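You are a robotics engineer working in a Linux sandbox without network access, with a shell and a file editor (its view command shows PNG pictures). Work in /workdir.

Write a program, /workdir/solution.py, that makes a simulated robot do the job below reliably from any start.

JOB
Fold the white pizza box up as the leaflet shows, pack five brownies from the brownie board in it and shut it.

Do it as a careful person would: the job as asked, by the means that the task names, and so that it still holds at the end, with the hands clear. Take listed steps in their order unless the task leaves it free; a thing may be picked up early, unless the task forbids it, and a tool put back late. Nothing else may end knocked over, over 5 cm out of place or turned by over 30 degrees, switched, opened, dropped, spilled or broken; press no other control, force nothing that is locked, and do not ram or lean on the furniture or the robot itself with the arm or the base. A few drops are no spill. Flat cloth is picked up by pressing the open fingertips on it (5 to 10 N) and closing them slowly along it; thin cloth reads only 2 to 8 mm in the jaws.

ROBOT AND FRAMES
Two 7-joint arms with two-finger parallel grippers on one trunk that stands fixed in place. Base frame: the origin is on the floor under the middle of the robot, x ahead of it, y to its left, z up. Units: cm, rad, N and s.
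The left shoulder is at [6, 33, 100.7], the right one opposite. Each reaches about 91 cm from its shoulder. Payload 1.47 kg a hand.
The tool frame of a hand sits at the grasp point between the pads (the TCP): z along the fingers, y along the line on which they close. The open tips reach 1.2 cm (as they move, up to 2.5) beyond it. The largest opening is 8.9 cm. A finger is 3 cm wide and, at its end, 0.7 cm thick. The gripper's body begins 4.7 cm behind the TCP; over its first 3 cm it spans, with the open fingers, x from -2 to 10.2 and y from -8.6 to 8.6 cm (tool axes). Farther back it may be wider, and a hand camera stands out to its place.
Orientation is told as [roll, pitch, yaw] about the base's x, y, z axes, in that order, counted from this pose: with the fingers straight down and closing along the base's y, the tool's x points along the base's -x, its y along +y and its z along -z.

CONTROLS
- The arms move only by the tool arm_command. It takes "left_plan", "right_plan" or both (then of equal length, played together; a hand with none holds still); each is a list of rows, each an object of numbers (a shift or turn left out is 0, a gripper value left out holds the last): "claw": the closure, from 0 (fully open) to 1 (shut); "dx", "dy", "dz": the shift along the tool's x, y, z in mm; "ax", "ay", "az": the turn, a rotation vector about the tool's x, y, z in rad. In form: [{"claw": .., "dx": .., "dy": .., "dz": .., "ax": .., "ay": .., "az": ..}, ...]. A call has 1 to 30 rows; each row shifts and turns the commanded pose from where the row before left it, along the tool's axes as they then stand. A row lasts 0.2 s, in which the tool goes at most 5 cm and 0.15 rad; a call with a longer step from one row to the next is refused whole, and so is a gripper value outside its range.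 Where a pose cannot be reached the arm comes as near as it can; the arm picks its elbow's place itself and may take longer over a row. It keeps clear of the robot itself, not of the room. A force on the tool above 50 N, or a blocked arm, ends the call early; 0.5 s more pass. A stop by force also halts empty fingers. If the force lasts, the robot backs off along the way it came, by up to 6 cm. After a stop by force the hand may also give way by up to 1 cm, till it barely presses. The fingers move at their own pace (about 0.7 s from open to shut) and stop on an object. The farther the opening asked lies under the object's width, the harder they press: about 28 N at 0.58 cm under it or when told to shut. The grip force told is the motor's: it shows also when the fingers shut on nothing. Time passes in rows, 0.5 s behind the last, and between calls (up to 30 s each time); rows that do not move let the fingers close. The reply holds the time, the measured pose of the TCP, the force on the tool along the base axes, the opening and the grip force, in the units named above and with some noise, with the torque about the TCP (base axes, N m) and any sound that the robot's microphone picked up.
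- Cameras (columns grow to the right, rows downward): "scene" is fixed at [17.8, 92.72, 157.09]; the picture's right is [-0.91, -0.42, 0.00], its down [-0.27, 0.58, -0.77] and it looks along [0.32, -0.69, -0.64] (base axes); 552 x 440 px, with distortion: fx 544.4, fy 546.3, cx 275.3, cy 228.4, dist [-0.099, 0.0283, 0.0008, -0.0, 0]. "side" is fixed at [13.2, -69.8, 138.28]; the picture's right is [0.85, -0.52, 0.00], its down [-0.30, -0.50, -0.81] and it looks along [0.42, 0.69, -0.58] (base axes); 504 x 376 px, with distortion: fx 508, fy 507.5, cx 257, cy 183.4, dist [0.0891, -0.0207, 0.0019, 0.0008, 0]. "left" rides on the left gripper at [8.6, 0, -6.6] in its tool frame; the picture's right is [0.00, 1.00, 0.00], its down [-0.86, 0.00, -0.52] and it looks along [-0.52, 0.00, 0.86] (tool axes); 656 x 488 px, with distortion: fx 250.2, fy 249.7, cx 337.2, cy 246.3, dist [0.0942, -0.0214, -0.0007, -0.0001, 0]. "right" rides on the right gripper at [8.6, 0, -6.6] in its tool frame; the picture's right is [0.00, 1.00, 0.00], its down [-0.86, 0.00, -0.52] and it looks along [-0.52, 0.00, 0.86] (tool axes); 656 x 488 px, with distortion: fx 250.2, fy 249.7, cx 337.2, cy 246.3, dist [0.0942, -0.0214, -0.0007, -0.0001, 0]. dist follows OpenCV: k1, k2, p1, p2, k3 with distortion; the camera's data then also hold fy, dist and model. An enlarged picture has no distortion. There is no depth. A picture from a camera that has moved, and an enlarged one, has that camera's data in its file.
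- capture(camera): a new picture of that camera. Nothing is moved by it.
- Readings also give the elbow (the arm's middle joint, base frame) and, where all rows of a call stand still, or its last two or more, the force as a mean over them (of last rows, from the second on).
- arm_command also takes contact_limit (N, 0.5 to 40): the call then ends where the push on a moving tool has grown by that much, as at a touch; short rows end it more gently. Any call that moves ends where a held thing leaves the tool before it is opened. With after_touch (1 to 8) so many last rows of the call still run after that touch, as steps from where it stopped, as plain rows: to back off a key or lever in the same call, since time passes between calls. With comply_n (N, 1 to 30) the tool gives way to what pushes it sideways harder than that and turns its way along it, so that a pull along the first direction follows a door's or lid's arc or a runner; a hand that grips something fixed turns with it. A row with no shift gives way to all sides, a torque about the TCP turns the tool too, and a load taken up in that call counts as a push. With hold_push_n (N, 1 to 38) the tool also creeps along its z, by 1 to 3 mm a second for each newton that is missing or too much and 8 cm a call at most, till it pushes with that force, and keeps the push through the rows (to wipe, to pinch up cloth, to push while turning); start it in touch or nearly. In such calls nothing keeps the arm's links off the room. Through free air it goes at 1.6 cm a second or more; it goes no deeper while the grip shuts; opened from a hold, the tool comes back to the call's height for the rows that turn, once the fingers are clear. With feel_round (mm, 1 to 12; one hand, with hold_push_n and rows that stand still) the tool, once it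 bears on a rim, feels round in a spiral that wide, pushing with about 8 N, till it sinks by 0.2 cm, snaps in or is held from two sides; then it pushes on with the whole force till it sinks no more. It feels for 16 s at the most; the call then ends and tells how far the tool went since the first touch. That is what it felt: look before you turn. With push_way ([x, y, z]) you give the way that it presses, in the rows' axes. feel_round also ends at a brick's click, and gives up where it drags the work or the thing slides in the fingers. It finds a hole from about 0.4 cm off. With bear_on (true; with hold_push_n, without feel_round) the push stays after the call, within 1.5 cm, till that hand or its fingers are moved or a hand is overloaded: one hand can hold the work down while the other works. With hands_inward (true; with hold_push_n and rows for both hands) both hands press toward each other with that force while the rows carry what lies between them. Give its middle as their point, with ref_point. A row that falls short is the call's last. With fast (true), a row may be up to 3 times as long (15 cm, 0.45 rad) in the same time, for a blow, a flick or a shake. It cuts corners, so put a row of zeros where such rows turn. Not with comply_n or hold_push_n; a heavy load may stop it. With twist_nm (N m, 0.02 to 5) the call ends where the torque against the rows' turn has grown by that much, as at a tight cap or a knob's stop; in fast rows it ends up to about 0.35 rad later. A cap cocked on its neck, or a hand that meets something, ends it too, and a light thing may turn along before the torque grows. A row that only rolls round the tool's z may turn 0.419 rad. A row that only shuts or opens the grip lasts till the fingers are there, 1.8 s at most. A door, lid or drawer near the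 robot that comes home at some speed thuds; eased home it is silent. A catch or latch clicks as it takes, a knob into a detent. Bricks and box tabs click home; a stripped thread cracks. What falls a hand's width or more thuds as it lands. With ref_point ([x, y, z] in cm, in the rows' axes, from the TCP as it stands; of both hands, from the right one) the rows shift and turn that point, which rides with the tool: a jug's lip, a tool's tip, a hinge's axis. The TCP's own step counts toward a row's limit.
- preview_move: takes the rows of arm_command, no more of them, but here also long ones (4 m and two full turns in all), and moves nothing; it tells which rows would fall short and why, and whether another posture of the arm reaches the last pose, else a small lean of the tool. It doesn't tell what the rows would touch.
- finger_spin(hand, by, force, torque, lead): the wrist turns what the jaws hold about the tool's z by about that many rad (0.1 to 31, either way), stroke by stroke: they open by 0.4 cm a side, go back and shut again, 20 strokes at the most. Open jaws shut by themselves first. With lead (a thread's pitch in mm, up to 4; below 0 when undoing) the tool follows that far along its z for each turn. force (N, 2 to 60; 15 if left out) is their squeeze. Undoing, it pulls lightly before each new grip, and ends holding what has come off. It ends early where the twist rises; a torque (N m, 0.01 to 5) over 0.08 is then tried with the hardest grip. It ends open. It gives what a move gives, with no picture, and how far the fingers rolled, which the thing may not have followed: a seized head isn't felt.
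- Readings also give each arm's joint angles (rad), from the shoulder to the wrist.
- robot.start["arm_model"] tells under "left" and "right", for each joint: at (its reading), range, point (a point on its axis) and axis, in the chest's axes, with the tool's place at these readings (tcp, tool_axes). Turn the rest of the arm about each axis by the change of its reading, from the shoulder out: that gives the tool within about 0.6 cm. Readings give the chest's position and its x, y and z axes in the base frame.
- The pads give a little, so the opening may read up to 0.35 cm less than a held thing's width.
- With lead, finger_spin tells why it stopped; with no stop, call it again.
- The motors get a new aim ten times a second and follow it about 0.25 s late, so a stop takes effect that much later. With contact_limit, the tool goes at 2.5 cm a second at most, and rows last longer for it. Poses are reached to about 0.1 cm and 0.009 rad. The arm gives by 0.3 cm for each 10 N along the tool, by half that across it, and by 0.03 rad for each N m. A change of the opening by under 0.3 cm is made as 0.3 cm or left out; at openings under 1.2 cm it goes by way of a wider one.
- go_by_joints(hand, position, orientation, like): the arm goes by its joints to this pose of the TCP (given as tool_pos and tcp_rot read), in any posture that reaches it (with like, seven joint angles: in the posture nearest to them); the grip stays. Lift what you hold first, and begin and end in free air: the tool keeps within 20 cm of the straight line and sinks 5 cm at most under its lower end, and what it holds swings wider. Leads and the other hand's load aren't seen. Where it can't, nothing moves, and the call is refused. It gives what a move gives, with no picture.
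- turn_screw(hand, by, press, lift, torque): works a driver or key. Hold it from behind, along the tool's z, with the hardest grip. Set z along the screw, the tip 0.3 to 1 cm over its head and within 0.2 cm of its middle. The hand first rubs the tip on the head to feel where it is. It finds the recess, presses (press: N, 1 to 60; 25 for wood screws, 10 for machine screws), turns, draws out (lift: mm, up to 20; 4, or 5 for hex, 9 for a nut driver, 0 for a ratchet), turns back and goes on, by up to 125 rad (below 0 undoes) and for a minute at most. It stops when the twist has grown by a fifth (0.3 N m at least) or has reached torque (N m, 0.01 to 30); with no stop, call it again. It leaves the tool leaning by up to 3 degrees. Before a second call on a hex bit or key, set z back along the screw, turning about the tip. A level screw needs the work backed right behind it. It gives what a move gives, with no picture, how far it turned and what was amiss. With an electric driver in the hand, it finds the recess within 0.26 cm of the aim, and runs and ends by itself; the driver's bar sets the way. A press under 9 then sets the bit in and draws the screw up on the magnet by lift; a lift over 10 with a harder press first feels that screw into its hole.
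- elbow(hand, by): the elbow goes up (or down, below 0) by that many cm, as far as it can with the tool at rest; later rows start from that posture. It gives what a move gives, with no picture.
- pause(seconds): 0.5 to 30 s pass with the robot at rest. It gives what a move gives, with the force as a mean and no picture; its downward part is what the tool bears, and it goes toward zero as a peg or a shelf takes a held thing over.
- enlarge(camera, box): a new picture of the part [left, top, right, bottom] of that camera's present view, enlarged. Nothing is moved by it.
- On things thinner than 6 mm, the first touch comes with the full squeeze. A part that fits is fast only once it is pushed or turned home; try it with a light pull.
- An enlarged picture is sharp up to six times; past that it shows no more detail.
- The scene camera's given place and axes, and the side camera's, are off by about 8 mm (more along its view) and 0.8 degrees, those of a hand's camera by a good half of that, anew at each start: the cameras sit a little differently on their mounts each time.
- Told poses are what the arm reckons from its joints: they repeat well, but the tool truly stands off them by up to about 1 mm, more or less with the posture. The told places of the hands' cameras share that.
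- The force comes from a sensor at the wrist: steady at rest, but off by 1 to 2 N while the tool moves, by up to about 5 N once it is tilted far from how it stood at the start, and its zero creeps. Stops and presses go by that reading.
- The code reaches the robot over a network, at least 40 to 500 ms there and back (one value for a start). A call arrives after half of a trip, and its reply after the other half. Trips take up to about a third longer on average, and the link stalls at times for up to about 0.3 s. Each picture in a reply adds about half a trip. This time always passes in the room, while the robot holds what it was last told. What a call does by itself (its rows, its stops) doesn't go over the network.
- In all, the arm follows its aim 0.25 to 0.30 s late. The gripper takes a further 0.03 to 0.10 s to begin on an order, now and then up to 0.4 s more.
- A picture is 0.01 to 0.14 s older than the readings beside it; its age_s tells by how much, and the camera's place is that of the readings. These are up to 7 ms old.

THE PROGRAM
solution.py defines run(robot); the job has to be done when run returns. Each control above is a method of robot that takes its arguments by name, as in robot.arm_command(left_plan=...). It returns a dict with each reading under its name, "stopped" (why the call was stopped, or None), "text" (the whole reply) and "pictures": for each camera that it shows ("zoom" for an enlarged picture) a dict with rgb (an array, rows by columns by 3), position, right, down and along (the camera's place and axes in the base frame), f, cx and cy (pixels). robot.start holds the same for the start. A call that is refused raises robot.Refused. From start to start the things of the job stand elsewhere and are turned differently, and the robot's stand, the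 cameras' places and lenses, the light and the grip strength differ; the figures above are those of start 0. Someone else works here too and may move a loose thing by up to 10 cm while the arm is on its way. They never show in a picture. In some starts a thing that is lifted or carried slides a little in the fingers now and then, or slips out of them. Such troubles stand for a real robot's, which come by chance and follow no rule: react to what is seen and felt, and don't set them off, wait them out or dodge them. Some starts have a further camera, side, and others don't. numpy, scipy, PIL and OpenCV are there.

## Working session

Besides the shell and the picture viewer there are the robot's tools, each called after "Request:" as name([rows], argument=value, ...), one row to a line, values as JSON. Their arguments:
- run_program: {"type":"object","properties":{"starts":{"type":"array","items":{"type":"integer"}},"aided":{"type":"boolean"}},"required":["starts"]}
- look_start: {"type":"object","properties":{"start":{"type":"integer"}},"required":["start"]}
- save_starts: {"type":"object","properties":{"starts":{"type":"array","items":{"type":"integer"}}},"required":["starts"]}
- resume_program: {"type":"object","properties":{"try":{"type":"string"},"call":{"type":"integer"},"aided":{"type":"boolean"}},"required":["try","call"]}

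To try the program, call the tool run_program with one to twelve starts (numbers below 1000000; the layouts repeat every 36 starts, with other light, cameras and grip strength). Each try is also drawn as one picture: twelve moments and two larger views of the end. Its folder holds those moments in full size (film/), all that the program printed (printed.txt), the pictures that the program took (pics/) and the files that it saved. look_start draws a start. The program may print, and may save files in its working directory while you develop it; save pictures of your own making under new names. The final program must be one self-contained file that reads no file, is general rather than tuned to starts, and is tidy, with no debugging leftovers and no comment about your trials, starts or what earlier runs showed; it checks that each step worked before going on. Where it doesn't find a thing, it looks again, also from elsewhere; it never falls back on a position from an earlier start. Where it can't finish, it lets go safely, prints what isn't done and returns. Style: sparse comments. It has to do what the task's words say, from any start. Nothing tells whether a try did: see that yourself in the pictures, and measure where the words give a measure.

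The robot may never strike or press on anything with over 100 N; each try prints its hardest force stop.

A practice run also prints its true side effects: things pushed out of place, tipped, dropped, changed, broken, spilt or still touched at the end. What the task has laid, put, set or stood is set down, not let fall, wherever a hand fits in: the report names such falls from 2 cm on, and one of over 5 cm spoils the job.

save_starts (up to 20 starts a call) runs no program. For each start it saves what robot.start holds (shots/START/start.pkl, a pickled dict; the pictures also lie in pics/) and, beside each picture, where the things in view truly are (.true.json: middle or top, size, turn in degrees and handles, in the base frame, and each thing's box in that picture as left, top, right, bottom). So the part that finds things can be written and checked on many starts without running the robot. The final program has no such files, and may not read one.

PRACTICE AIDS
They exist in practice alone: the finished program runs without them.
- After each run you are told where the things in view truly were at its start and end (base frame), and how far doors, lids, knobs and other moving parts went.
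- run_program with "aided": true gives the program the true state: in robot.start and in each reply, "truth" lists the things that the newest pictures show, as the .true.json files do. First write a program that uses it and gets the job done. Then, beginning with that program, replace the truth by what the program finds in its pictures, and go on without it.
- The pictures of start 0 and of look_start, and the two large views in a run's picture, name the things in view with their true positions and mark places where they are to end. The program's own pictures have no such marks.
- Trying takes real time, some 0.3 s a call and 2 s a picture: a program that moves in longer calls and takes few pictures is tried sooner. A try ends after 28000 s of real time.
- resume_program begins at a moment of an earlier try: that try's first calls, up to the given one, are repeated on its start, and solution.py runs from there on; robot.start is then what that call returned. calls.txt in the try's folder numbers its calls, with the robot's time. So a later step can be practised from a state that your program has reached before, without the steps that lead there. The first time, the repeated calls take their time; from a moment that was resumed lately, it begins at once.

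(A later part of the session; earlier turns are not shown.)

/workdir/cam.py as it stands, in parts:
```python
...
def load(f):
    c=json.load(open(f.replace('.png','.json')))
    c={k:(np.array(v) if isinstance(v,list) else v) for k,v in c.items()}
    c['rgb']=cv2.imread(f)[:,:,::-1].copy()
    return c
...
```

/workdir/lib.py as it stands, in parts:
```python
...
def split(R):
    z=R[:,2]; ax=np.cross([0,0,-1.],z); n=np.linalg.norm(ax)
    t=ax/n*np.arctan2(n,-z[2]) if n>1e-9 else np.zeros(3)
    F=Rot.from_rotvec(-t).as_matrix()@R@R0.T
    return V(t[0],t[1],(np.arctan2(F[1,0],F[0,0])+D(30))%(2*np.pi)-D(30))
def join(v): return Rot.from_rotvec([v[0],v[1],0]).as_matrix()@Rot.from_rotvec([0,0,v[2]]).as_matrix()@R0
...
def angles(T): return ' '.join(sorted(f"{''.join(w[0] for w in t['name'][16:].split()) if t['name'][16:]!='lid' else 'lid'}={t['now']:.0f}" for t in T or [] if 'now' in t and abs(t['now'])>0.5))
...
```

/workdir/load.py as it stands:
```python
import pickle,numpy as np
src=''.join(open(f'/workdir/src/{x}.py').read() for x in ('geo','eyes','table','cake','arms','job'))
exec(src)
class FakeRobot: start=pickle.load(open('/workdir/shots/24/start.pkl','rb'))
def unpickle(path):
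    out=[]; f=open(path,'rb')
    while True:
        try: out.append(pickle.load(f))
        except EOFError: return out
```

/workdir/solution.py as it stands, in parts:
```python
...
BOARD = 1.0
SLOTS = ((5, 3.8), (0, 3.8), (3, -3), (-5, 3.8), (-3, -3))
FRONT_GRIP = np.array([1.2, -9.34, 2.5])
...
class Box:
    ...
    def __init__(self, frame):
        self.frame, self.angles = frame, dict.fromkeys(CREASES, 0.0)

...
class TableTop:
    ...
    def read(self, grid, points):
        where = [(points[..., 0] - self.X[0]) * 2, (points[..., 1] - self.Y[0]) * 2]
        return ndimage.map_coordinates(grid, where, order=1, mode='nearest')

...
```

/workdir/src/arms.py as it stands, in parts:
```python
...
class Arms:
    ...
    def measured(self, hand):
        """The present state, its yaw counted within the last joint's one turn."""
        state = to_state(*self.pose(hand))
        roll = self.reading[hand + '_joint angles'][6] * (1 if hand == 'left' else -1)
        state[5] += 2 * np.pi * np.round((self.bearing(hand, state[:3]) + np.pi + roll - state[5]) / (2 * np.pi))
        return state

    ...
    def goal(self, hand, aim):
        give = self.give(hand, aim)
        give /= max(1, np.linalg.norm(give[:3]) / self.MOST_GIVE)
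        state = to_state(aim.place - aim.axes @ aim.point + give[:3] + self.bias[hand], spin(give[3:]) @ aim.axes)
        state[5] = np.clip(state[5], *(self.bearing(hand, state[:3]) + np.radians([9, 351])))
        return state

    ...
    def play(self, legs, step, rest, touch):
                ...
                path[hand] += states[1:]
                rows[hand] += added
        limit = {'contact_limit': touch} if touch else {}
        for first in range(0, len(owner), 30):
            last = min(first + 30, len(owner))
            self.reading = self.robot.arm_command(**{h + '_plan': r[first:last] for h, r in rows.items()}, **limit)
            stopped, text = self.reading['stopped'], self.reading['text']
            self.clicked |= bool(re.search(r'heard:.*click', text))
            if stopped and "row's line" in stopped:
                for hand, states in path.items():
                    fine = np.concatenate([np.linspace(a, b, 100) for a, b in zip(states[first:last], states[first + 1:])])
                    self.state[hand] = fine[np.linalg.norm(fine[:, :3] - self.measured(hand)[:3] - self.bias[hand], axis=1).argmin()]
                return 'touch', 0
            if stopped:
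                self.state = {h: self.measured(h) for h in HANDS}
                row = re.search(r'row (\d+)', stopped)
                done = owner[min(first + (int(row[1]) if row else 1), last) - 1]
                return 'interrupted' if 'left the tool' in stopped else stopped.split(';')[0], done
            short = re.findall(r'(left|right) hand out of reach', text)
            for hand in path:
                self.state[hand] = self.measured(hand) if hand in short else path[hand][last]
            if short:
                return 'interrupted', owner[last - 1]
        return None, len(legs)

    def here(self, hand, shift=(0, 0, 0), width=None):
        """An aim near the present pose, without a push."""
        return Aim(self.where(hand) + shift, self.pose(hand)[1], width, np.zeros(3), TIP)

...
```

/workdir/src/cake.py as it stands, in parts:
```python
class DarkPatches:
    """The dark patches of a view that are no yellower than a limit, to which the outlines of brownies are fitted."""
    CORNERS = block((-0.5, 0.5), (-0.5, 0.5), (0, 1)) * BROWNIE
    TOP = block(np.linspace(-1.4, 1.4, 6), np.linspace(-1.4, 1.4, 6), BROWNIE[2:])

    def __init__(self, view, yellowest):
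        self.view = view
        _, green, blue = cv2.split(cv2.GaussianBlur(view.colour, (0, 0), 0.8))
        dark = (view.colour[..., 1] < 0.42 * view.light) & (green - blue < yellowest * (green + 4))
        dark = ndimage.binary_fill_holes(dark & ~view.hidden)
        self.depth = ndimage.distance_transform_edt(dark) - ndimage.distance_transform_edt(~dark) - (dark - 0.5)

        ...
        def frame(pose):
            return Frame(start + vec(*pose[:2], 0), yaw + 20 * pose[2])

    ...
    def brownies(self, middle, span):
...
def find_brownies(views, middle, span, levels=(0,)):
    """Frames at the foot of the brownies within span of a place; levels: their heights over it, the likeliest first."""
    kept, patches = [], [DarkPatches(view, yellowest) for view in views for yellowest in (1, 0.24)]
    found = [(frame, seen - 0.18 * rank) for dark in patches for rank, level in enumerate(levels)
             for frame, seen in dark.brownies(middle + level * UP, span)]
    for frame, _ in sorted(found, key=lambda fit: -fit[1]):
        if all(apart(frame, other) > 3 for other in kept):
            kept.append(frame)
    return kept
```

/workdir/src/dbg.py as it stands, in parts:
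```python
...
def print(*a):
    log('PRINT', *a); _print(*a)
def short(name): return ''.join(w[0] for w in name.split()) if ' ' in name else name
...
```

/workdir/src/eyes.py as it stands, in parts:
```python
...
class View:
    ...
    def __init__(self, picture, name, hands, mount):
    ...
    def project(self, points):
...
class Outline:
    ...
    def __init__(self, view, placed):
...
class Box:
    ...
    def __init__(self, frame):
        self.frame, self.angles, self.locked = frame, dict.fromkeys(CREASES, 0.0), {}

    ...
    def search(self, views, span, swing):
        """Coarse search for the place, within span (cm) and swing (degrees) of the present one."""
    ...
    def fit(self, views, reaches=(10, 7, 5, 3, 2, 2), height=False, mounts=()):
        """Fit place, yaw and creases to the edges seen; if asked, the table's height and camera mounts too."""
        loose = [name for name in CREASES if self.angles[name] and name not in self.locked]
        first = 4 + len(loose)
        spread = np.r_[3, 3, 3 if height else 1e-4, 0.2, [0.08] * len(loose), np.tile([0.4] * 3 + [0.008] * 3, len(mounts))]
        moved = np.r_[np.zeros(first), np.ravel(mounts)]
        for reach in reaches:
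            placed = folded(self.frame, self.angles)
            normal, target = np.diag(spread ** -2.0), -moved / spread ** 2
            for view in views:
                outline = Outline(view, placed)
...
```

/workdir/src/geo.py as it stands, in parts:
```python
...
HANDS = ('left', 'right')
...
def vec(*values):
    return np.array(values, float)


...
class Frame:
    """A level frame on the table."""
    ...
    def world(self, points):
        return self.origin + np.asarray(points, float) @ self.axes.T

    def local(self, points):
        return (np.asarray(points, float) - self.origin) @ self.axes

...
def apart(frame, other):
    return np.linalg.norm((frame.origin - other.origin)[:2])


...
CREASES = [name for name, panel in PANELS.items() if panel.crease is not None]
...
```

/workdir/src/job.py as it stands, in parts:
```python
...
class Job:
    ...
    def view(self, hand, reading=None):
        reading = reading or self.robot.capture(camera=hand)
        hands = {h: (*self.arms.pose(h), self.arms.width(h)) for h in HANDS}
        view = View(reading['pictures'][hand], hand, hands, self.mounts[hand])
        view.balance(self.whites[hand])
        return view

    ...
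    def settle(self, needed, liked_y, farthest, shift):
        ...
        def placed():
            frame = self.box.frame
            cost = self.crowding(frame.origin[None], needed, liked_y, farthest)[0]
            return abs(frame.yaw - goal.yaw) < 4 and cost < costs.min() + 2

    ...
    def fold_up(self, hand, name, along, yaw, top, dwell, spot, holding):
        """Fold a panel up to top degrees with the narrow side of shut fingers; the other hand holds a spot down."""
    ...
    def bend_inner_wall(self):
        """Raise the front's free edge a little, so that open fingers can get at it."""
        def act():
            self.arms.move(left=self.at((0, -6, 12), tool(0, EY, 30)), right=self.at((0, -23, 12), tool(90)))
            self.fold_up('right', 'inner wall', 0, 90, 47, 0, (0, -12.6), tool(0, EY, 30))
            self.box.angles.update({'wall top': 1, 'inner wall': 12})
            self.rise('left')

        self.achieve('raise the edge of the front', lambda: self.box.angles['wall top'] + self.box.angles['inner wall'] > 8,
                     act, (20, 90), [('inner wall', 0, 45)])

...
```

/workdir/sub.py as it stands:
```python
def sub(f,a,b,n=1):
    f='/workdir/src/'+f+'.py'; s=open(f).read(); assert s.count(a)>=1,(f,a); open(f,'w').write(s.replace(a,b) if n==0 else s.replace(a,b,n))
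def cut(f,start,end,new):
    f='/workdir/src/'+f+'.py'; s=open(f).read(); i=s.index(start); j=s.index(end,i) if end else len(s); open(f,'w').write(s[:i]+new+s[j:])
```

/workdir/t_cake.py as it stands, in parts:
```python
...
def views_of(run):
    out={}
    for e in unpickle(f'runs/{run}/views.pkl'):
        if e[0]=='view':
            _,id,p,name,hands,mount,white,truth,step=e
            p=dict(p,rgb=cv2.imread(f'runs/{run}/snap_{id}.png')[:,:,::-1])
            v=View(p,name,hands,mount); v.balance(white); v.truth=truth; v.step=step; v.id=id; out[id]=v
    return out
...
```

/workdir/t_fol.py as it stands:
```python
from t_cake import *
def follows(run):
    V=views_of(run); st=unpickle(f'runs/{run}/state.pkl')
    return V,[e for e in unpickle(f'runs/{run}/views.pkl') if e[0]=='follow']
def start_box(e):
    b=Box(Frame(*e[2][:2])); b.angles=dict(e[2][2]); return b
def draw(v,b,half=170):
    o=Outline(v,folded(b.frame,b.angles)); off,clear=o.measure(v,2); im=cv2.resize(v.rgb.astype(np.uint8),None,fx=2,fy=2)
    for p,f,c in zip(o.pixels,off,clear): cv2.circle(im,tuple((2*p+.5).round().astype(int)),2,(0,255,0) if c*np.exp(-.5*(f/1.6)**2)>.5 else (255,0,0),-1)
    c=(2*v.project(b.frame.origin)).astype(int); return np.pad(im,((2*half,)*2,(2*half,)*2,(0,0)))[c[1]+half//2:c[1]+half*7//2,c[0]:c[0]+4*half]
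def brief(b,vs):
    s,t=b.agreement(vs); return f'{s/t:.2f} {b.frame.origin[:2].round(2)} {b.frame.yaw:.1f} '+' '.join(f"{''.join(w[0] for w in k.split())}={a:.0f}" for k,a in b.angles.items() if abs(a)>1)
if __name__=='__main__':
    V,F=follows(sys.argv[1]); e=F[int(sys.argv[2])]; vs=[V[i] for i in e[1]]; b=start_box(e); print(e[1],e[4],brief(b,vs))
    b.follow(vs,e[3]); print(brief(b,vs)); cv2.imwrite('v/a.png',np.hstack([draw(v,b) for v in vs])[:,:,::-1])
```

```bash
cd /workdir && cat > /tmp/e.py <<'EOF'
import sys; sys.path.insert(0,'/workdir')
from sub import *
sub('eyes',"self.frame, self.angles, self.locked = frame, dict.fromkeys(CREASES, 0.0), {}","self.frame, self.angles = frame, dict.fromkeys(CREASES, 0.0)")
sub('eyes'," if self.angles[name] and name not in self.locked]"," if self.angles[name]]")
cut('arms',"""            if stopped and "row's line" in stopped:""","""        return None, len(legs)""","""            short = re.search(r'out of reach.*', text)
            if not stopped and not short:
                self.state.update({hand: states[last] for hand, states in path.items()})
                continue
            for hand, states in path.items():
                self.state[hand] = self.passed(hand, states[first:last + 1])
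            if stopped and "row's line" in stopped:
                return 'touch', 0
            for hand in HANDS:
                if stopped or f'{hand} hand out of reach' in text:
                    self.state[hand] = self.measured(hand)
            row = re.search(r'row (\\d+)', stopped or short[0])
            done = owner[min(first + (int(row[1]) if row else 1), last) - 1]
            if not stopped:
                return 'interrupted', min(done + 1, len(legs) - 1)
            return 'interrupted' if 'left the tool' in stopped else stopped.split(';')[0], done
""")
sub('arms','''    def here(self, hand''','''    def passed(self, hand, states):
        """The state on a path that lies nearest to where the hand is."""
        fine = np.concatenate([np.linspace(a, b, 100) for a, b in zip(states, states[1:])])
        off = fine - self.measured(hand) - np.r_[self.bias[hand], 0, 0, 0]
        return fine[np.linalg.norm(off, axis=1).argmin()]

    def here(self, hand''')
sub('job',"self.fold_up('right', 'inner wall', 0, 90, 47, 0, ","self.fold_up('right', 'inner wall', 0, 90, 47, 0.5, ")
sub('job',"self.box.angles['inner wall'] > 8,","self.box.angles['inner wall'] > 6,")
sub('job',"return abs(frame.yaw - goal.yaw) < 4 and cost < costs.min() + 2","return abs(frame.yaw - goal.yaw) < 4 and apart(frame, goal) < 4 and cost < costs.min() + 2")
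EOF
python3 /tmp/e.py; grep -c "out of reach" runs/0{73,76,80}*/log.txt | grep -v ":0"; cat B | head -20; for s in 57 58 64; do ./B 076 $s | tail -4 | cut -c1-200; done; ./T 080 92 1 170 | head -30
```

```text
runs/076_start55/log.txt:12
runs/080_start76/log.txt:13
#!/usr/bin/env python3
# ./B run start: how the brownies truly lay during packing
import pickle,sys
f=open(f'/workdir/runs/{sys.argv[1]}_start{sys.argv[2]}/views.pkl','rb'); last=set()
while True:
    try: r=pickle.load(f)
    except EOFError: break
    if r[0]=='view' and 'pack' in r[8]:
        B={(tuple(t['centre']),t['yaw'],t.get('tilt')) for t in r[7] or [] if t['name']=='brownie'}
        if B-last: print(r[1],*sorted(B-last)); last|=B
291r ((52.8, 4.9, 75.2), -91.0, 0)
311r ((49.8, -1.9, 75.2), -91.0, 0)
320r ((62.7, -31.8, 75.9), -111.0, 0)
337r ((48.0, 5.0, 75.2), -91.0, 0)
287r ((52.7, 6.4, 75.2), 87.0, 0)
307r ((50.2, 13.4, 75.2), 87.0, 0)
327r ((46.8, 6.8, 75.2), 87.0, 0)
347r ((45.1, 13.8, 75.2), 87.0, 0)
281r ((51.4, -2.2, 75.2), 91.0, 0)
301r ((48.4, 4.6, 75.2), 90.0, 0)
321r ((45.5, -2.2, 75.2), 91.0, 0)
341r ((43.4, 4.6, 75.2), 91.0, 0)
== 1 lay it out call 15 robot 35s real 55s
  COVERED 0.542
[16] 40 r(2.92 -17.59 19.95) F(0 -0 -0) w0.00   Er[16,-32,129,0.1,0.2,0.0]
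  BROWNIES 5 of 0 0.6s 67.1 -35.8 75.0 -0.4 | 76.3 -29.2 75.0 -8.9 | 67.8 -28.5 75.0 -7.4 | 84.4 -33.6 75.0 84.7 | 75.5 -36.5 75.0 -2.5
[18] 46 r(12.01 -25.48 2.91) F(0 -0 -0) w8.87   Er[34,-31,112,0.1,1.0,-0.2]
  BROWNIES 3 of 0 0.5s 76.2 -29.1 75.0 -9.0 | 72.7 -35.6 75.0 -2.6 | 84.4 -33.5 75.0 -5.6
PRINT move the box to a free place: there is no room for the fingers on the board
[20] 50 l(3.01 17.07 16.90) F(-0 0 0) w0.00 r(12.01 -25.50 2.95) F(-0 -0 0) w8.87  
[21] 51 l(3.00 17.08 17.35) F(-0 -0 -0) w0.00 r(12.07 -25.53 14.04) F(-0 -0 -0) w8.87  
[22] 55 l(2.98 17.08 16.98) F(0 -0 0) w0.00 r(3.01 -15.02 17.08) F(0 -0 -0) w0.00   Er[24,-31,124,0.1,0.5,0.1]
  LOOK True 235/256 0.3s at [ 60.93 -10.67  73.97] 6.5 true [] 
  COVERED 0.542
[25] 58 r(2.86 -17.81 19.99) F(-0 0 0) w0.00   Er[16,-32,129,0.0,0.2,0.0]
  BROWNIES 5 of 0 0.5s 76.3 -29.2 75.0 81.1 | 67.8 -28.5 75.0 -8.1 | 84.4 -33.6 75.0 -5.7 | 72.7 -35.7 75.0 -3.3 | 67.1 -35.8 75.0 0.5
[27] 63 r(12.71 -22.81 2.95) F(-0 0 0) w8.87   Er[34,-35,111,-0.1,1.0,0.2]
  BROWNIES 4 of 0 0.6s 76.2 -29.3 75.0 -9.0 | 72.6 -35.8 75.0 86.3 | 84.3 -33.7 75.0 -4.9 | 67.4 -28.6 75.0 -7.0
[29] 68 r(12.75 -22.86 0.08) F(-0 0 1) w8.87 g0.5  stopped in row 13 (right hand): the force on the tool changed by as much as was asked; the
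[30] 69 r(12.72 -22.87 -0.02) F(-0 1 4) w8.91 g1.2  
[31] 72 bear_on give 0.76 l(3.01 17.02 17.00) F(0 -0 0) w0.00 r(12.67 -22.86 -0.03) F(0 0 7) w8.91
[32] 74 l(0.03 8.12 1.02) F(-0 -0 0) w0.00 |r F(-1 1 8)   El[29,22,116,0.4,0.8,0.3]
[33] 76 l(-0.10 8.26 0.23) F(-4 3 24) w0.00 |r F(1 1 7)  
[34] 79 l(-4.46 32.51 0.23) F(3 -11 27) w0.00 |r F(-0 -0 7)   El[22,32,126,-0.1,0.4,0.3]
[35] 81 ease_off l(-0.72 11.16 0.22) F(4 -10 27) w0.00 r(24.20 -41.92 4.22) F(-0 -0 0) w8.87
[36] 83 l(-0.70 11.15 10.14) F(0 0 -0) w0.00 r(23.23 -41.97 9.96) F(0 0 0) w8.87   El[16,32,129,-0.1,0.2,0.4]
[37] 85 l(2.94 16.91 17.10) F(0 0 -0) w0.00 r(3.01 -15.21 17.08) F(-0 0 -0) w0.00   Er[20,-26,126,0.4,0.4,0.1]
  LOOK True 250/265 0.8s at [52.91  9.33 73.97] -7.1 true [] 
  COVERED 0.0
[40] 90 l(-2.05 31.00 1.22) F(-0 0 -0) w0.00 r(-2.09 -9.12 1.05) F(0 -0 -0) w0.00   El[21,37,126,-0.3,0.4,0.2]
[41] 92 l(-2.18 30.95 0.23) F(-4 -2 16) w0.00 r(-2.20 -9.17 0.22) F(-3 -3 15) w0.00  
[42] 93 l(-5.57 31.21 0.23) F(6 -0 12) w0.00 r(-0.48 -8.44 0.23) F(-5 -3 15) w0.00   Er[24,-22,122,0.5,0.6,0.2]
```

```bash
cd /workdir && cat > /tmp/v.py <<'EOF'
import sys; sys.path.insert(0,'/workdir')
from load import *
import glob
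for d in sorted(glob.glob('runs/076*')):
    E=[e for e in unpickle(d+'/views.pkl') if e[0]=='view' and e[7]]
    s=d[9:]
    for step in ('pack','shut'):
        es=[e for e in E if step in e[8]]
        if not es: continue
        T=es[-1][7]; b=[t for t in T if t['name']=='white pizza box']
        if b:
            F=Frame(b[0]['centre'],b[0]['yaw']); s+=f" | {step} "+' '.join(str(x) for x in sorted(tuple(F.local(t['centre'])[:2].round(1).tolist()) for t in T if t['name']=='brownie'))
    print(s)
EOF
python3 /tmp/v.py; grep -E "BROWNIES" runs/080_start69/log.txt | tail -1;  grep -E "BROWNIES" runs/080_start87/log.txt | tail -1; ./T 080 69 14 130 | tail -16
```

```text
start38 | pack (-5.2, 4.0) (-2.8, -3.4) (-0.3, 4.0) (2.9, -2.7) (4.8, 4.0) | shut (-5.2, 4.0) (-2.9, -3.3) (-0.3, 4.0) (2.9, -2.9) (4.8, 3.9)
start49 | pack (-5.1, 4.0) (-3.1, -2.9) (0.0, 3.9) (2.8, -2.8) (5.0, 4.1) | shut (-5.2, 4.0) (-3.2, -2.9) (-0.1, 3.9) (2.7, -2.8) (4.9, 4.1)
start55
start57 | pack (-5.1, 3.8) (-3.1, -3.1) (-0.3, 3.8) (3.0, -2.9) (4.9, 3.9) | shut (-5.2, 3.9) (-3.2, -3.0) (-0.3, 3.9) (2.9, -3.0) (4.8, 3.9)
start58 | pack (-5.1, 3.9) (-3.0, -3.0) (0.0, 3.8) (2.9, -3.1) (4.9, 4.0) | shut (-5.1, 3.9) (-3.0, -3.0) (0.0, 3.8) (2.9, -3.1) (4.9, 4.0)
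start59 | pack (-5.4, 3.8) (-3.2, -2.8) (-0.4, 4.0) (2.7, -2.9) (4.8, 3.9) | shut (-5.3, 3.8) (-3.3, -2.9) (-0.3, 3.9) (2.7, -3.1) (4.9, 3.8)
start60 | pack (-5.2, 3.9) (-3.2, -3.0) (-0.2, 3.8) (2.8, -3.0) (4.9, 3.8) | shut (-5.2, 3.8) (-3.2, -3.1) (-0.2, 3.7) (2.8, -3.0) (4.9, 3.7)
start61 | pack (-5.2, 3.9) (-3.0, -3.0) (-0.1, 4.0) (3.0, -2.9) (5.0, 3.9) | shut (-5.2, 3.9) (-3.0, -3.0) (-0.1, 4.0) (3.0, -2.9) (5.0, 3.8)
start64 | pack (-5.4, 3.7) (-3.3, -3.1) (-0.4, 3.7) (2.6, -3.1) (4.6, 3.8) | shut (-5.3, 3.8) (-3.4, -3.0) (-0.3, 3.7) (2.5, -3.0) (4.7, 3.7)
start65 | pack (-5.2, 3.8) (-3.3, -3.1) (-0.2, 3.8) (2.7, -3.1) (4.6, 3.7) | shut (-5.2, 3.8) (-3.3, -3.1) (-0.2, 3.8) (2.7, -3.1) (4.6, 3.8)
start66 | pack (-5.2, 3.9) (-3.2, -2.9) (-0.2, 3.9) (2.9, -2.9) (4.9, 3.8) | shut (-5.3, 3.8) (-3.2, -3.0) (-0.2, 3.8) (2.9, -3.0) (4.9, 3.7)
start68 | pack (-5.6, 4.1) (-3.5, -2.9) (-0.6, 4.2) (2.4, -2.8) (4.7, 4.1) | shut (-5.5, 4.0) (-3.4, -2.9) (-0.5, 4.1) (2.5, -2.9) (4.8, 4.0)
  BROWNIES 5 of 0 0.8s 47.0 -2.0 74.2 89.4 | 53.0 -2.1 74.2 88.3 | 46.2 4.7 74.2 -1.1 | 55.5 4.6 74.2 -0.8 | 50.8 4.7 74.2 -0.2
  BROWNIES 5 of 0 0.7s 51.2 -1.7 74.2 89.5 | 57.1 -1.6 74.2 -1.0 | 49.9 5.1 74.2 -1.6 | 59.3 4.9 74.2 90.6 | 54.2 5.0 74.2 -0.2
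[360] 604 r(-3.09 -12.47 6.90) F(-0 0 -1) w3.64 g2.7  
[361] 605 r(-3.07 -2.97 6.94) F(-0 -0 -0) w3.64 g1.9   Er[17,-25,127,0.6,0.3,0.0]
[362] 606 r(-3.15 -2.94 2.99) F(-1 -0 -0) w3.64 g2.0  
[363] 608 r(-3.12 -2.94 0.82) F(0 0 -0) w3.64 g1.8  
[364] 609 r(-3.20 -2.86 0.94) F(0 0 -0) w4.91  
[365] 610 r(-3.14 -2.97 9.50) F(-0 -0 -0) w4.91  
[366] 611 r(0.96 -2.06 20.10) F(0 1 -0) w0.00  
  LOOK True 134/159 0.2s at [50.09  1.02 73.93] -0.9 true [] bw=14 fbe=86 ffe=91 fs=90 fW=94 flap=48 fw=87 iw=92 lid=2 nbe=96 nfe=
  BROWNIES 5 of 0 1.0s 47.0 -2.0 74.2 -0.8 | 53.0 -2.1 74.2 88.9 | 55.4 4.6 74.2 -1.0 | 43.8 4.9 74.2 -4.7 | 50.6 4.7 74.2 89.0
[368] 615 r(-6.57 3.86 3.15) F(-1 -0 0) w0.00  
[369] 617 r(-6.38 3.77 2.09) F(1 -1 1) w0.00  stopped in row 10 (right hand): the force on the tool changed by as much as was aske
[370] 618 r(-5.74 3.71 2.03) F(-1 0 2) w0.00  
[371] 620 r(-5.70 3.63 10.08) F(1 1 -0) w0.00  
[372] 621 r(1.06 -2.03 19.93) F(0 1 -1) w0.00  
  LOOK True 138/169 0.2s at [50.16  1.04 73.93] -1.0 true [] bw=15 fbe=86 ffe=91 fs=89 fW=94 flap=48 fw=87 iw=92 lid=1 nbe=96 nfe=
  BROWNIES 5 of 0 0.8s 47.0 -2.0 74.2 89.4 | 53.0 -2.1 74.2 88.3 | 46.2 4.7 74.2 -1.1 | 55.5 4.6 74.2 -0.8 | 50.8 4.7 74.2 -0.2
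```

```bash
cd /workdir && grep -c "w0.00  stopped in row" runs/080*/log.txt | tr '\n' ' '; cat > /tmp/v.py <<'EOF'
import sys; sys.path.insert(0,'/workdir')
from t_fol import *
V=views_of('080_start69'); ims=[]
v=V['367r']; o=vec(50.09,1.02,74.23)
for yel in (1,.24):
    P=DarkPatches(v,yel); out=list(P.brownies(o,11)); print([(b.origin[:2].round(1).tolist(),round(s,2)) for b,s in out])
    im=v.rgb.astype(np.uint8).copy(); m=np.dstack([(P.depth>0)*255]*3).astype(np.uint8); m[v.hidden]=(60,60,120)
    for b,s in out:
        for p in v.project(b.world(P.CORNERS)).astype(int): cv2.circle(m,tuple(p),1,(255,0,0),-1)
    c=v.project(o).astype(int); crop=lambda a:a[c[1]-90:c[1]+100,c[0]-110:c[0]+110]
    ims+=[crop(im),crop(m)]
cv2.imwrite('v/a.png',cv2.resize(np.hstack([ims[0],ims[1],ims[3]]),None,fx=2,fy=2)[:,:,::-1])
EOF
python3 /tmp/v.py
```

```text
runs/080_start67/log.txt:1 runs/080_start69/log.txt:3 runs/080_start70/log.txt:1 runs/080_start72/log.txt:2 runs/080_start76/log.txt:2 runs/080_start77/log.txt:1 runs/080_start80/log.txt:2 runs/080_start84/log.txt:3 runs/080_start86/log.txt:1 runs/080_start87/log.txt:2 runs/080_start91/log.txt:1 runs/080_start92/log.txt:2 [([47.0, -2.0], np.float64(0.9)), ([43.8, 4.9], np.float64(0.58)), ([45.6, 4.8], np.float64(0.57)), ([50.6, 4.7], np.float64(0.55)), ([50.6, 4.7], np.float64(0.55)), ([53.0, -2.1], np.float64(0.79)), ([55.4, 4.6], np.float64(0.68)), ([43.7, 4.9], np.float64(0.59)), ([55.4, 4.6], np.float64(0.68))]
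[([47.0, -2.0], np.float64(0.9)), ([43.8, 4.9], np.float64(0.58)), ([45.6, 4.8], np.float64(0.57)), ([50.6, 4.7], np.float64(0.55)), ([50.6, 4.7], np.float64(0.55)), ([53.0, -2.1], np.float64(0.79)), ([55.4, 4.6], np.float64(0.68)), ([43.7, 4.9], np.float64(0.59)), ([55.4, 4.6], np.float64(0.68))]
```

View /workdir/v/a.png

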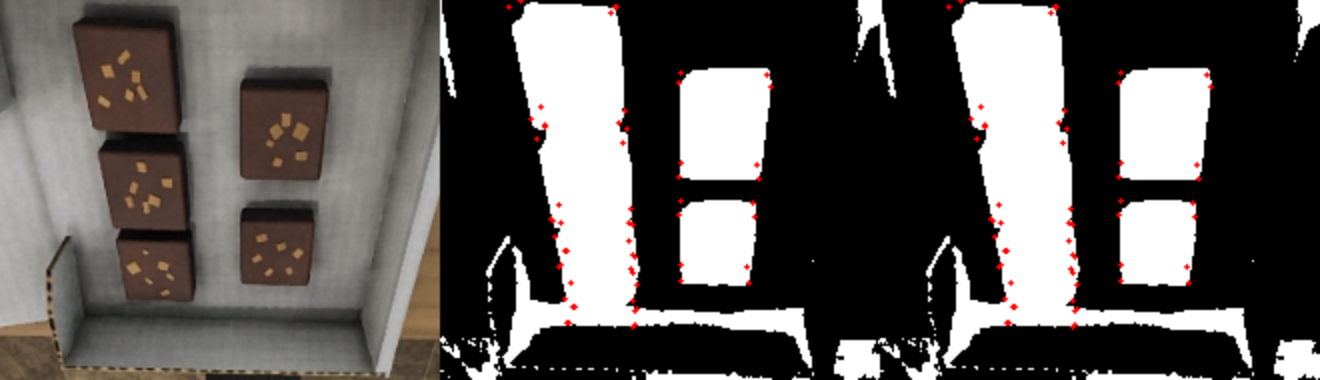

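```bash
cd /workdir && cat > /tmp/e.py <<'EOF'
import sys; sys.path.insert(0,'/workdir')
from sub import *
cut('cake','''    def __init__(self, view, yellowest):''','''        self.depth = ''','''    def __init__(self, view, by_hue):
        self.view = view
        dark = view.colour[..., 1] < 0.42 * view.light
        if by_hue:
            red, green, blue = cv2.split(cv2.GaussianBlur(view.colour, (0, 0), 0.8))
            dark &= (green - blue < 0.24 * (green + 4)) & ((red > 1.15 * green) | (green < GREY * view.light))
        dark = ndimage.binary_fill_holes(dark & ~view.hidden)
''')
sub('cake',"The dark patches of a view that are no yellower than a limit, to which the outlines of brownies are fitted.","The dark patches of a view, to which brownies are fitted; by_hue leaves out shadows on wood and card.")
sub('cake',"[DarkPatches(view, yellowest) for view in views for yellowest in (1, 0.24)]","[DarkPatches(view, by_hue) for view in views for by_hue in (False, True)]")
EOF
python3 /tmp/e.py
cat > t_hue.py <<'EOF'
import load
from t_cake import *
from multiprocessing import Pool
def one(run):
    out=[]
    V=views_of(run); F={e[1][0] for e in unpickle(f'runs/{run}/views.pkl') if e[0]=='follow' and len(e[1])==1}
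    for id,v in V.items():
        T=[t for t in v.truth or [] if t['name']=='brownie' and abs(t['centre'][2]-75.2)<.1]
        if id not in F or len(T)<3: continue
        b=[t for t in v.truth if t['name']=='white pizza box'][0]; res=[]
        for hue,grey in ((0,0),(1,1),(1,.28),(1,.2)):
            load.GREY=grey; P=DarkPatches(v,hue); f=sorted(P.brownies(vec(*b['centre'][:2],74.3),11),key=lambda x:-x[1]); r=[]
            for t in T:
                g=[(np.linalg.norm((x.origin-t['centre'])[:2]),s) for x,s in f]; g=[x for x in g if x[0]<2.5]; r.append(g[0] if g else (np.nan,0))
            res.append(r)
        out+=list(zip(*res))
    return out
if __name__=='__main__':
    runs=sorted(x.split('/')[1] for p in sys.argv[1:] for x in glob.glob(f'runs/{p}*'))
    with Pool(2) as p: R=np.array(sum(p.map(one,runs,1),[]))
    for k in range(4): print(len(R),'missed',np.isnan(R[:,k,0]).sum(),'score',R[:,k,1].mean().round(2),np.percentile(R[:,k,1],5).round(2),'err',np.nanmean(R[:,k,0]).round(2),np.nanmax(R[:,k,0]).round(2))
EOF
time python3 t_hue.py 073 076
```

```text
256 missed 0 score 0.75 0.57 err 0.36 1.87
256 missed 0 score 0.75 0.57 err 0.36 1.87
256 missed 8 score 0.76 0.56 err 0.21 2.45
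256 missed 11 score 0.75 0.52 err 0.14 1.81
real	1m21.743s
user	2m30.415s
sys	0m7.537s
```

```bash
cd /workdir && cat > /tmp/e.py <<'EOF'
import sys; sys.path.insert(0,'/workdir')
from sub import *
sub('cake','GREY * view.light','0.22 * view.light')
sub('geo','SLOTS = ((5, 3.8), (0, 3.8), (3, -3), (-5, 3.8), (-3, -3))','SLOTS = ((5, 3.8), (5, -3), (0, 0.4), (-5, 3.8), (-5, -3))')
EOF
python3 /tmp/e.py; sed -n '30,60p' src/table.py; ./M final; awk 'length>120{print FILENAME":"FNR": "length}' src/{geo,eyes,table,cake,arms,job}.py | wc -l; python3 -m pyflakes solution.py 2>&1 | head; wc solution.py; cat mock.py | head -30
```

```text
        self.room_grid = ndimage.distance_transform_edt(~taken) / 2

    def near_edge(self, warmth, seen):
        """The line across which the most wood begins."""
        best, depth, along = -np.inf, 8, np.arange(-50, 60, 1.0)
        for angle in np.arange(-12, 12.1, 1):
            axes = turn(UP, angle)
            points = block(self.X[:100], along, [0]).reshape(100, len(along), 3) @ axes.T
            sums, counts = (ndimage.uniform_filter1d(self.read(grid, points), depth, 0) for grid in (warmth, seen))
            known = (counts[depth:] > 0.4) & (counts[:-depth] > 0.4)
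            means = sums / np.maximum(counts, 0.4)
            score = ((means[depth:] - means[:-depth]) * known).sum(1)
            if score.max() > best:
                best, edge = score.max(), (axes @ (self.X[score.argmax() + depth // 2] - 0.25, 0, 0), angle)
        if best < 3:
            raise GiveUp('the edge of the table was not found')
        return edge

    def read(self, grid, points):
        where = [(points[..., 0] - self.X[0]) * 2, (points[..., 1] - self.Y[0]) * 2]
        return ndimage.map_coordinates(grid, where, order=1, mode='nearest')

    def inset(self, points):
        return (points - self.point) @ vec(cos(self.yaw), sin(self.yaw), 0)

    def room(self, points):
        return self.read(self.room_grid, points)
Tue Dec 29 10:54:36 2026
21
python3.13: No module named pyflakes
 1537  9169 78891 solution.py
# kinematic smoke test of solution.py (debug build): no physics, every act is run once
import pickle,runpy,os,sys,numpy as np,shutil
from scipy.spatial.transform import Rotation as Rot
G=runpy.run_path('/workdir/solution.py')['run'].__globals__
st=pickle.load(open('/workdir/shots/24/start.pkl','rb')); shutil.rmtree('/tmp/mock',ignore_errors=True); os.makedirs('/tmp/mock'); os.chdir('/tmp/mock')
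R0=np.diag([-1.,1,-1]); push={'left':np.zeros(3),'right':np.zeros(3)}
class Robot:
    class Refused(Exception): pass
    start=st
    def __init__(s): s.r={k:v for k,v in st.items() if k!='pictures'}
    def arm_command(s,contact_limit=None,bear_on=0,hold_push_n=0,push_way=0,**p):
        r=dict(s.r); r['stopped']=None
        assert len({len(v) for v in p.values()})==1
        for k,rows in p.items():
            h=k[:-5]; P=np.array(r[h+'_tool_pos']); R=Rot.from_euler('xyz',r[h+'_tcp_rot']).as_matrix()@R0; assert 1<=len(rows)<=30
            for w in rows:
                d=np.array([w.get(x,0) for x in('dx','dy','dz')])/10; a=np.array([w.get(x,0) for x in('ax','ay','az')]); assert np.linalg.norm(d)<=5 and np.linalg.norm(a)<=.15,(d,a)
                P=P+R@d; R=R@Rot.from_rotvec(a).as_matrix()
                if 'claw' in w: r[h+'_width']=max(8.9*(1-w['claw']),.3 if h=='left' else .96)
            r[h+'_tool_pos']=list(P); r[h+'_tcp_rot']=list(Rot.from_matrix(R@R0).as_euler('xyz')); r[h+'_force']=list(-push[h])
            stt=G['to_state'](P,R); q=list(r[h+'_joint angles']); q[6]=(stt[5]-np.pi-np.arctan2(P[1]-(33 if h=='left' else -33),P[0]-6))*(1 if h=='left' else -1); r[h+'_joint angles']=q
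        r['time']+=.2*len(rows)+.7; r['text']='heard: click' if push['left'][2]<-30 else ''
        if contact_limit: r['stopped']="row's line"
        s.r=r; return r
    def pause(s,seconds): s.r=dict(s.r,time=s.r['time']+seconds); return s.r
    def capture(s,camera): return dict(s.r,pictures={camera:st['pictures'][camera]})
A,J,B=G['Arms'],G['Job'],G['Box']; goal=A.goal
def g2(s,h,aim):
    push[h]=aim.push; k=s.stretch(h,aim)
    if k>.985: G['log']('   STRETCH',h,round(k,3))
```

```bash
cd /workdir && awk 'length>120{print substr(FILENAME,5,3)":"FNR": "$0}' src/{geo,eyes,table,cake,arms,job}.py; python3 - <<'EOF'
import re,collections
s=open('/workdir/solution.py').read()
c=collections.Counter(re.findall(r'[A-Za-z_]\w*',s))
print([n for n in set(re.findall(r'def (\w+)',s)+re.findall(r'^([A-Z_]+)\b',s,re.M)+re.findall(r'self\.(\w+)',s)) if c[n]<2])
EOF
```

```text
eye:201:         spread = np.r_[3, 3, 3 if height else 1e-4, 0.2, [0.08] * len(loose), np.tile([0.4] * 3 + [0.008] * 3, len(mounts))]
cak:43:         (red, green, _), beside = (np.median(self.view.at(self.view.colour, self.view.project(p)), 0) for p in (top, around))
cak:51:         room = 0.4 * ndimage.distance_transform_edt(np.minimum(self.depth_at(cells), self.depth_at(cells + 1.7 * UP)) > 0)
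arm:71:                 self.reading = self.robot.go_by_joints(hand=hand, position=self.reading[hand + '_tool_pos'], like=list(map(float, like)),
arm:165:             count = int(np.ceil(max(max(np.linalg.norm(g[:3]) / step, np.linalg.norm(g[3:]) / 0.136, 0.1) for g in gaps)))
job:56:             self.arms.move(**{hand: self.arms.nearer(hand, self.at(vec(aside, y, 17) + 3 * tool(yaw)[:, 0], tool(yaw), 0))
job:69:             self.arms.move(right=self.arms.here('right', (0, -26 - self.arms.where('right')[1], 0))._replace(axes=tool(30)),
job:74:                 self.arms.move(left=above.aim((0, 16, height), tool(yaw), 0), right=above.aim((0, -16, height), tool(yaw), 0))
job:238:         self.arms.move(trim=True, **{h: [self.at(s + 8 * UP, axes, 0), self.at(s + 0.8 * UP, axes)] for h, s in spots.items()})
job:241:         self.arms.move(step=2.5, **{h: [frame.aim(s, axes, push=-press * UP) for frame in between(start, goal, count, 1.17)]
job:248:         self.arms.move(right=[frame.aim(FRONT_GRIP + 0.05 * UP, tool(180)) for frame in between(self.box.frame, goal, 5)])
job:311:                 move(finger(on_panel(angle) + floor * UP, min(angle / 2, 5.5) * normal - (firm + extra) * way), step=0.25)
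job:332:             self.arms.move(left=self.at((side * 13, 8, 13), tool(0)), right=self.at((-5 * side, -7, 11), tool(180, -EY, 35)))
job:373:         self.achieve('raise the edge of the front', lambda: self.box.angles['wall top'] + self.box.angles['inner wall'] > 6,
job:485:             return self.at(on_lid(angle, 0, FLAP_Y - LID_Y) + (2.2 + off) * way, turn(EX, angle + flap - 90) @ tool(180), width)
job:500:         self.achieve('raise the back wall', lambda: self.box.angles['back wall'] > 9, act, (180, 180), [('back wall', 0, 45)])
job:507:         self.arms.move(right=Frame((56, y, self.box.frame.origin[2])).aim((27 * sin(lean), 0, 20), tool(180, -EX, lean), 0))
job:556:         return next((lean for lean in range(0, 50, 4) if self.arms.stretch('right', self.over(frame, lean, 6)) < 0.965), 50)
job:592:             if self.finger_room(goal, lean, others) > 0.6 and all(apart(goal, b) > min(apart(frame, b), 5.5) for b in others):
job:661:             self.arms.move(right=[self.over(target, lean, clear), self.over(source, lean, clear), self.over(source, lean, 0.4)], step=3)
job:717:              left=[left((0, 38, 18), 10), left((0, 39, low + 7), 35), left((0, 37, low + 2), 35), left((0, edge[1] + 0.5, low), 35)])
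['run', 'rays', 'WING_HIGH']
```

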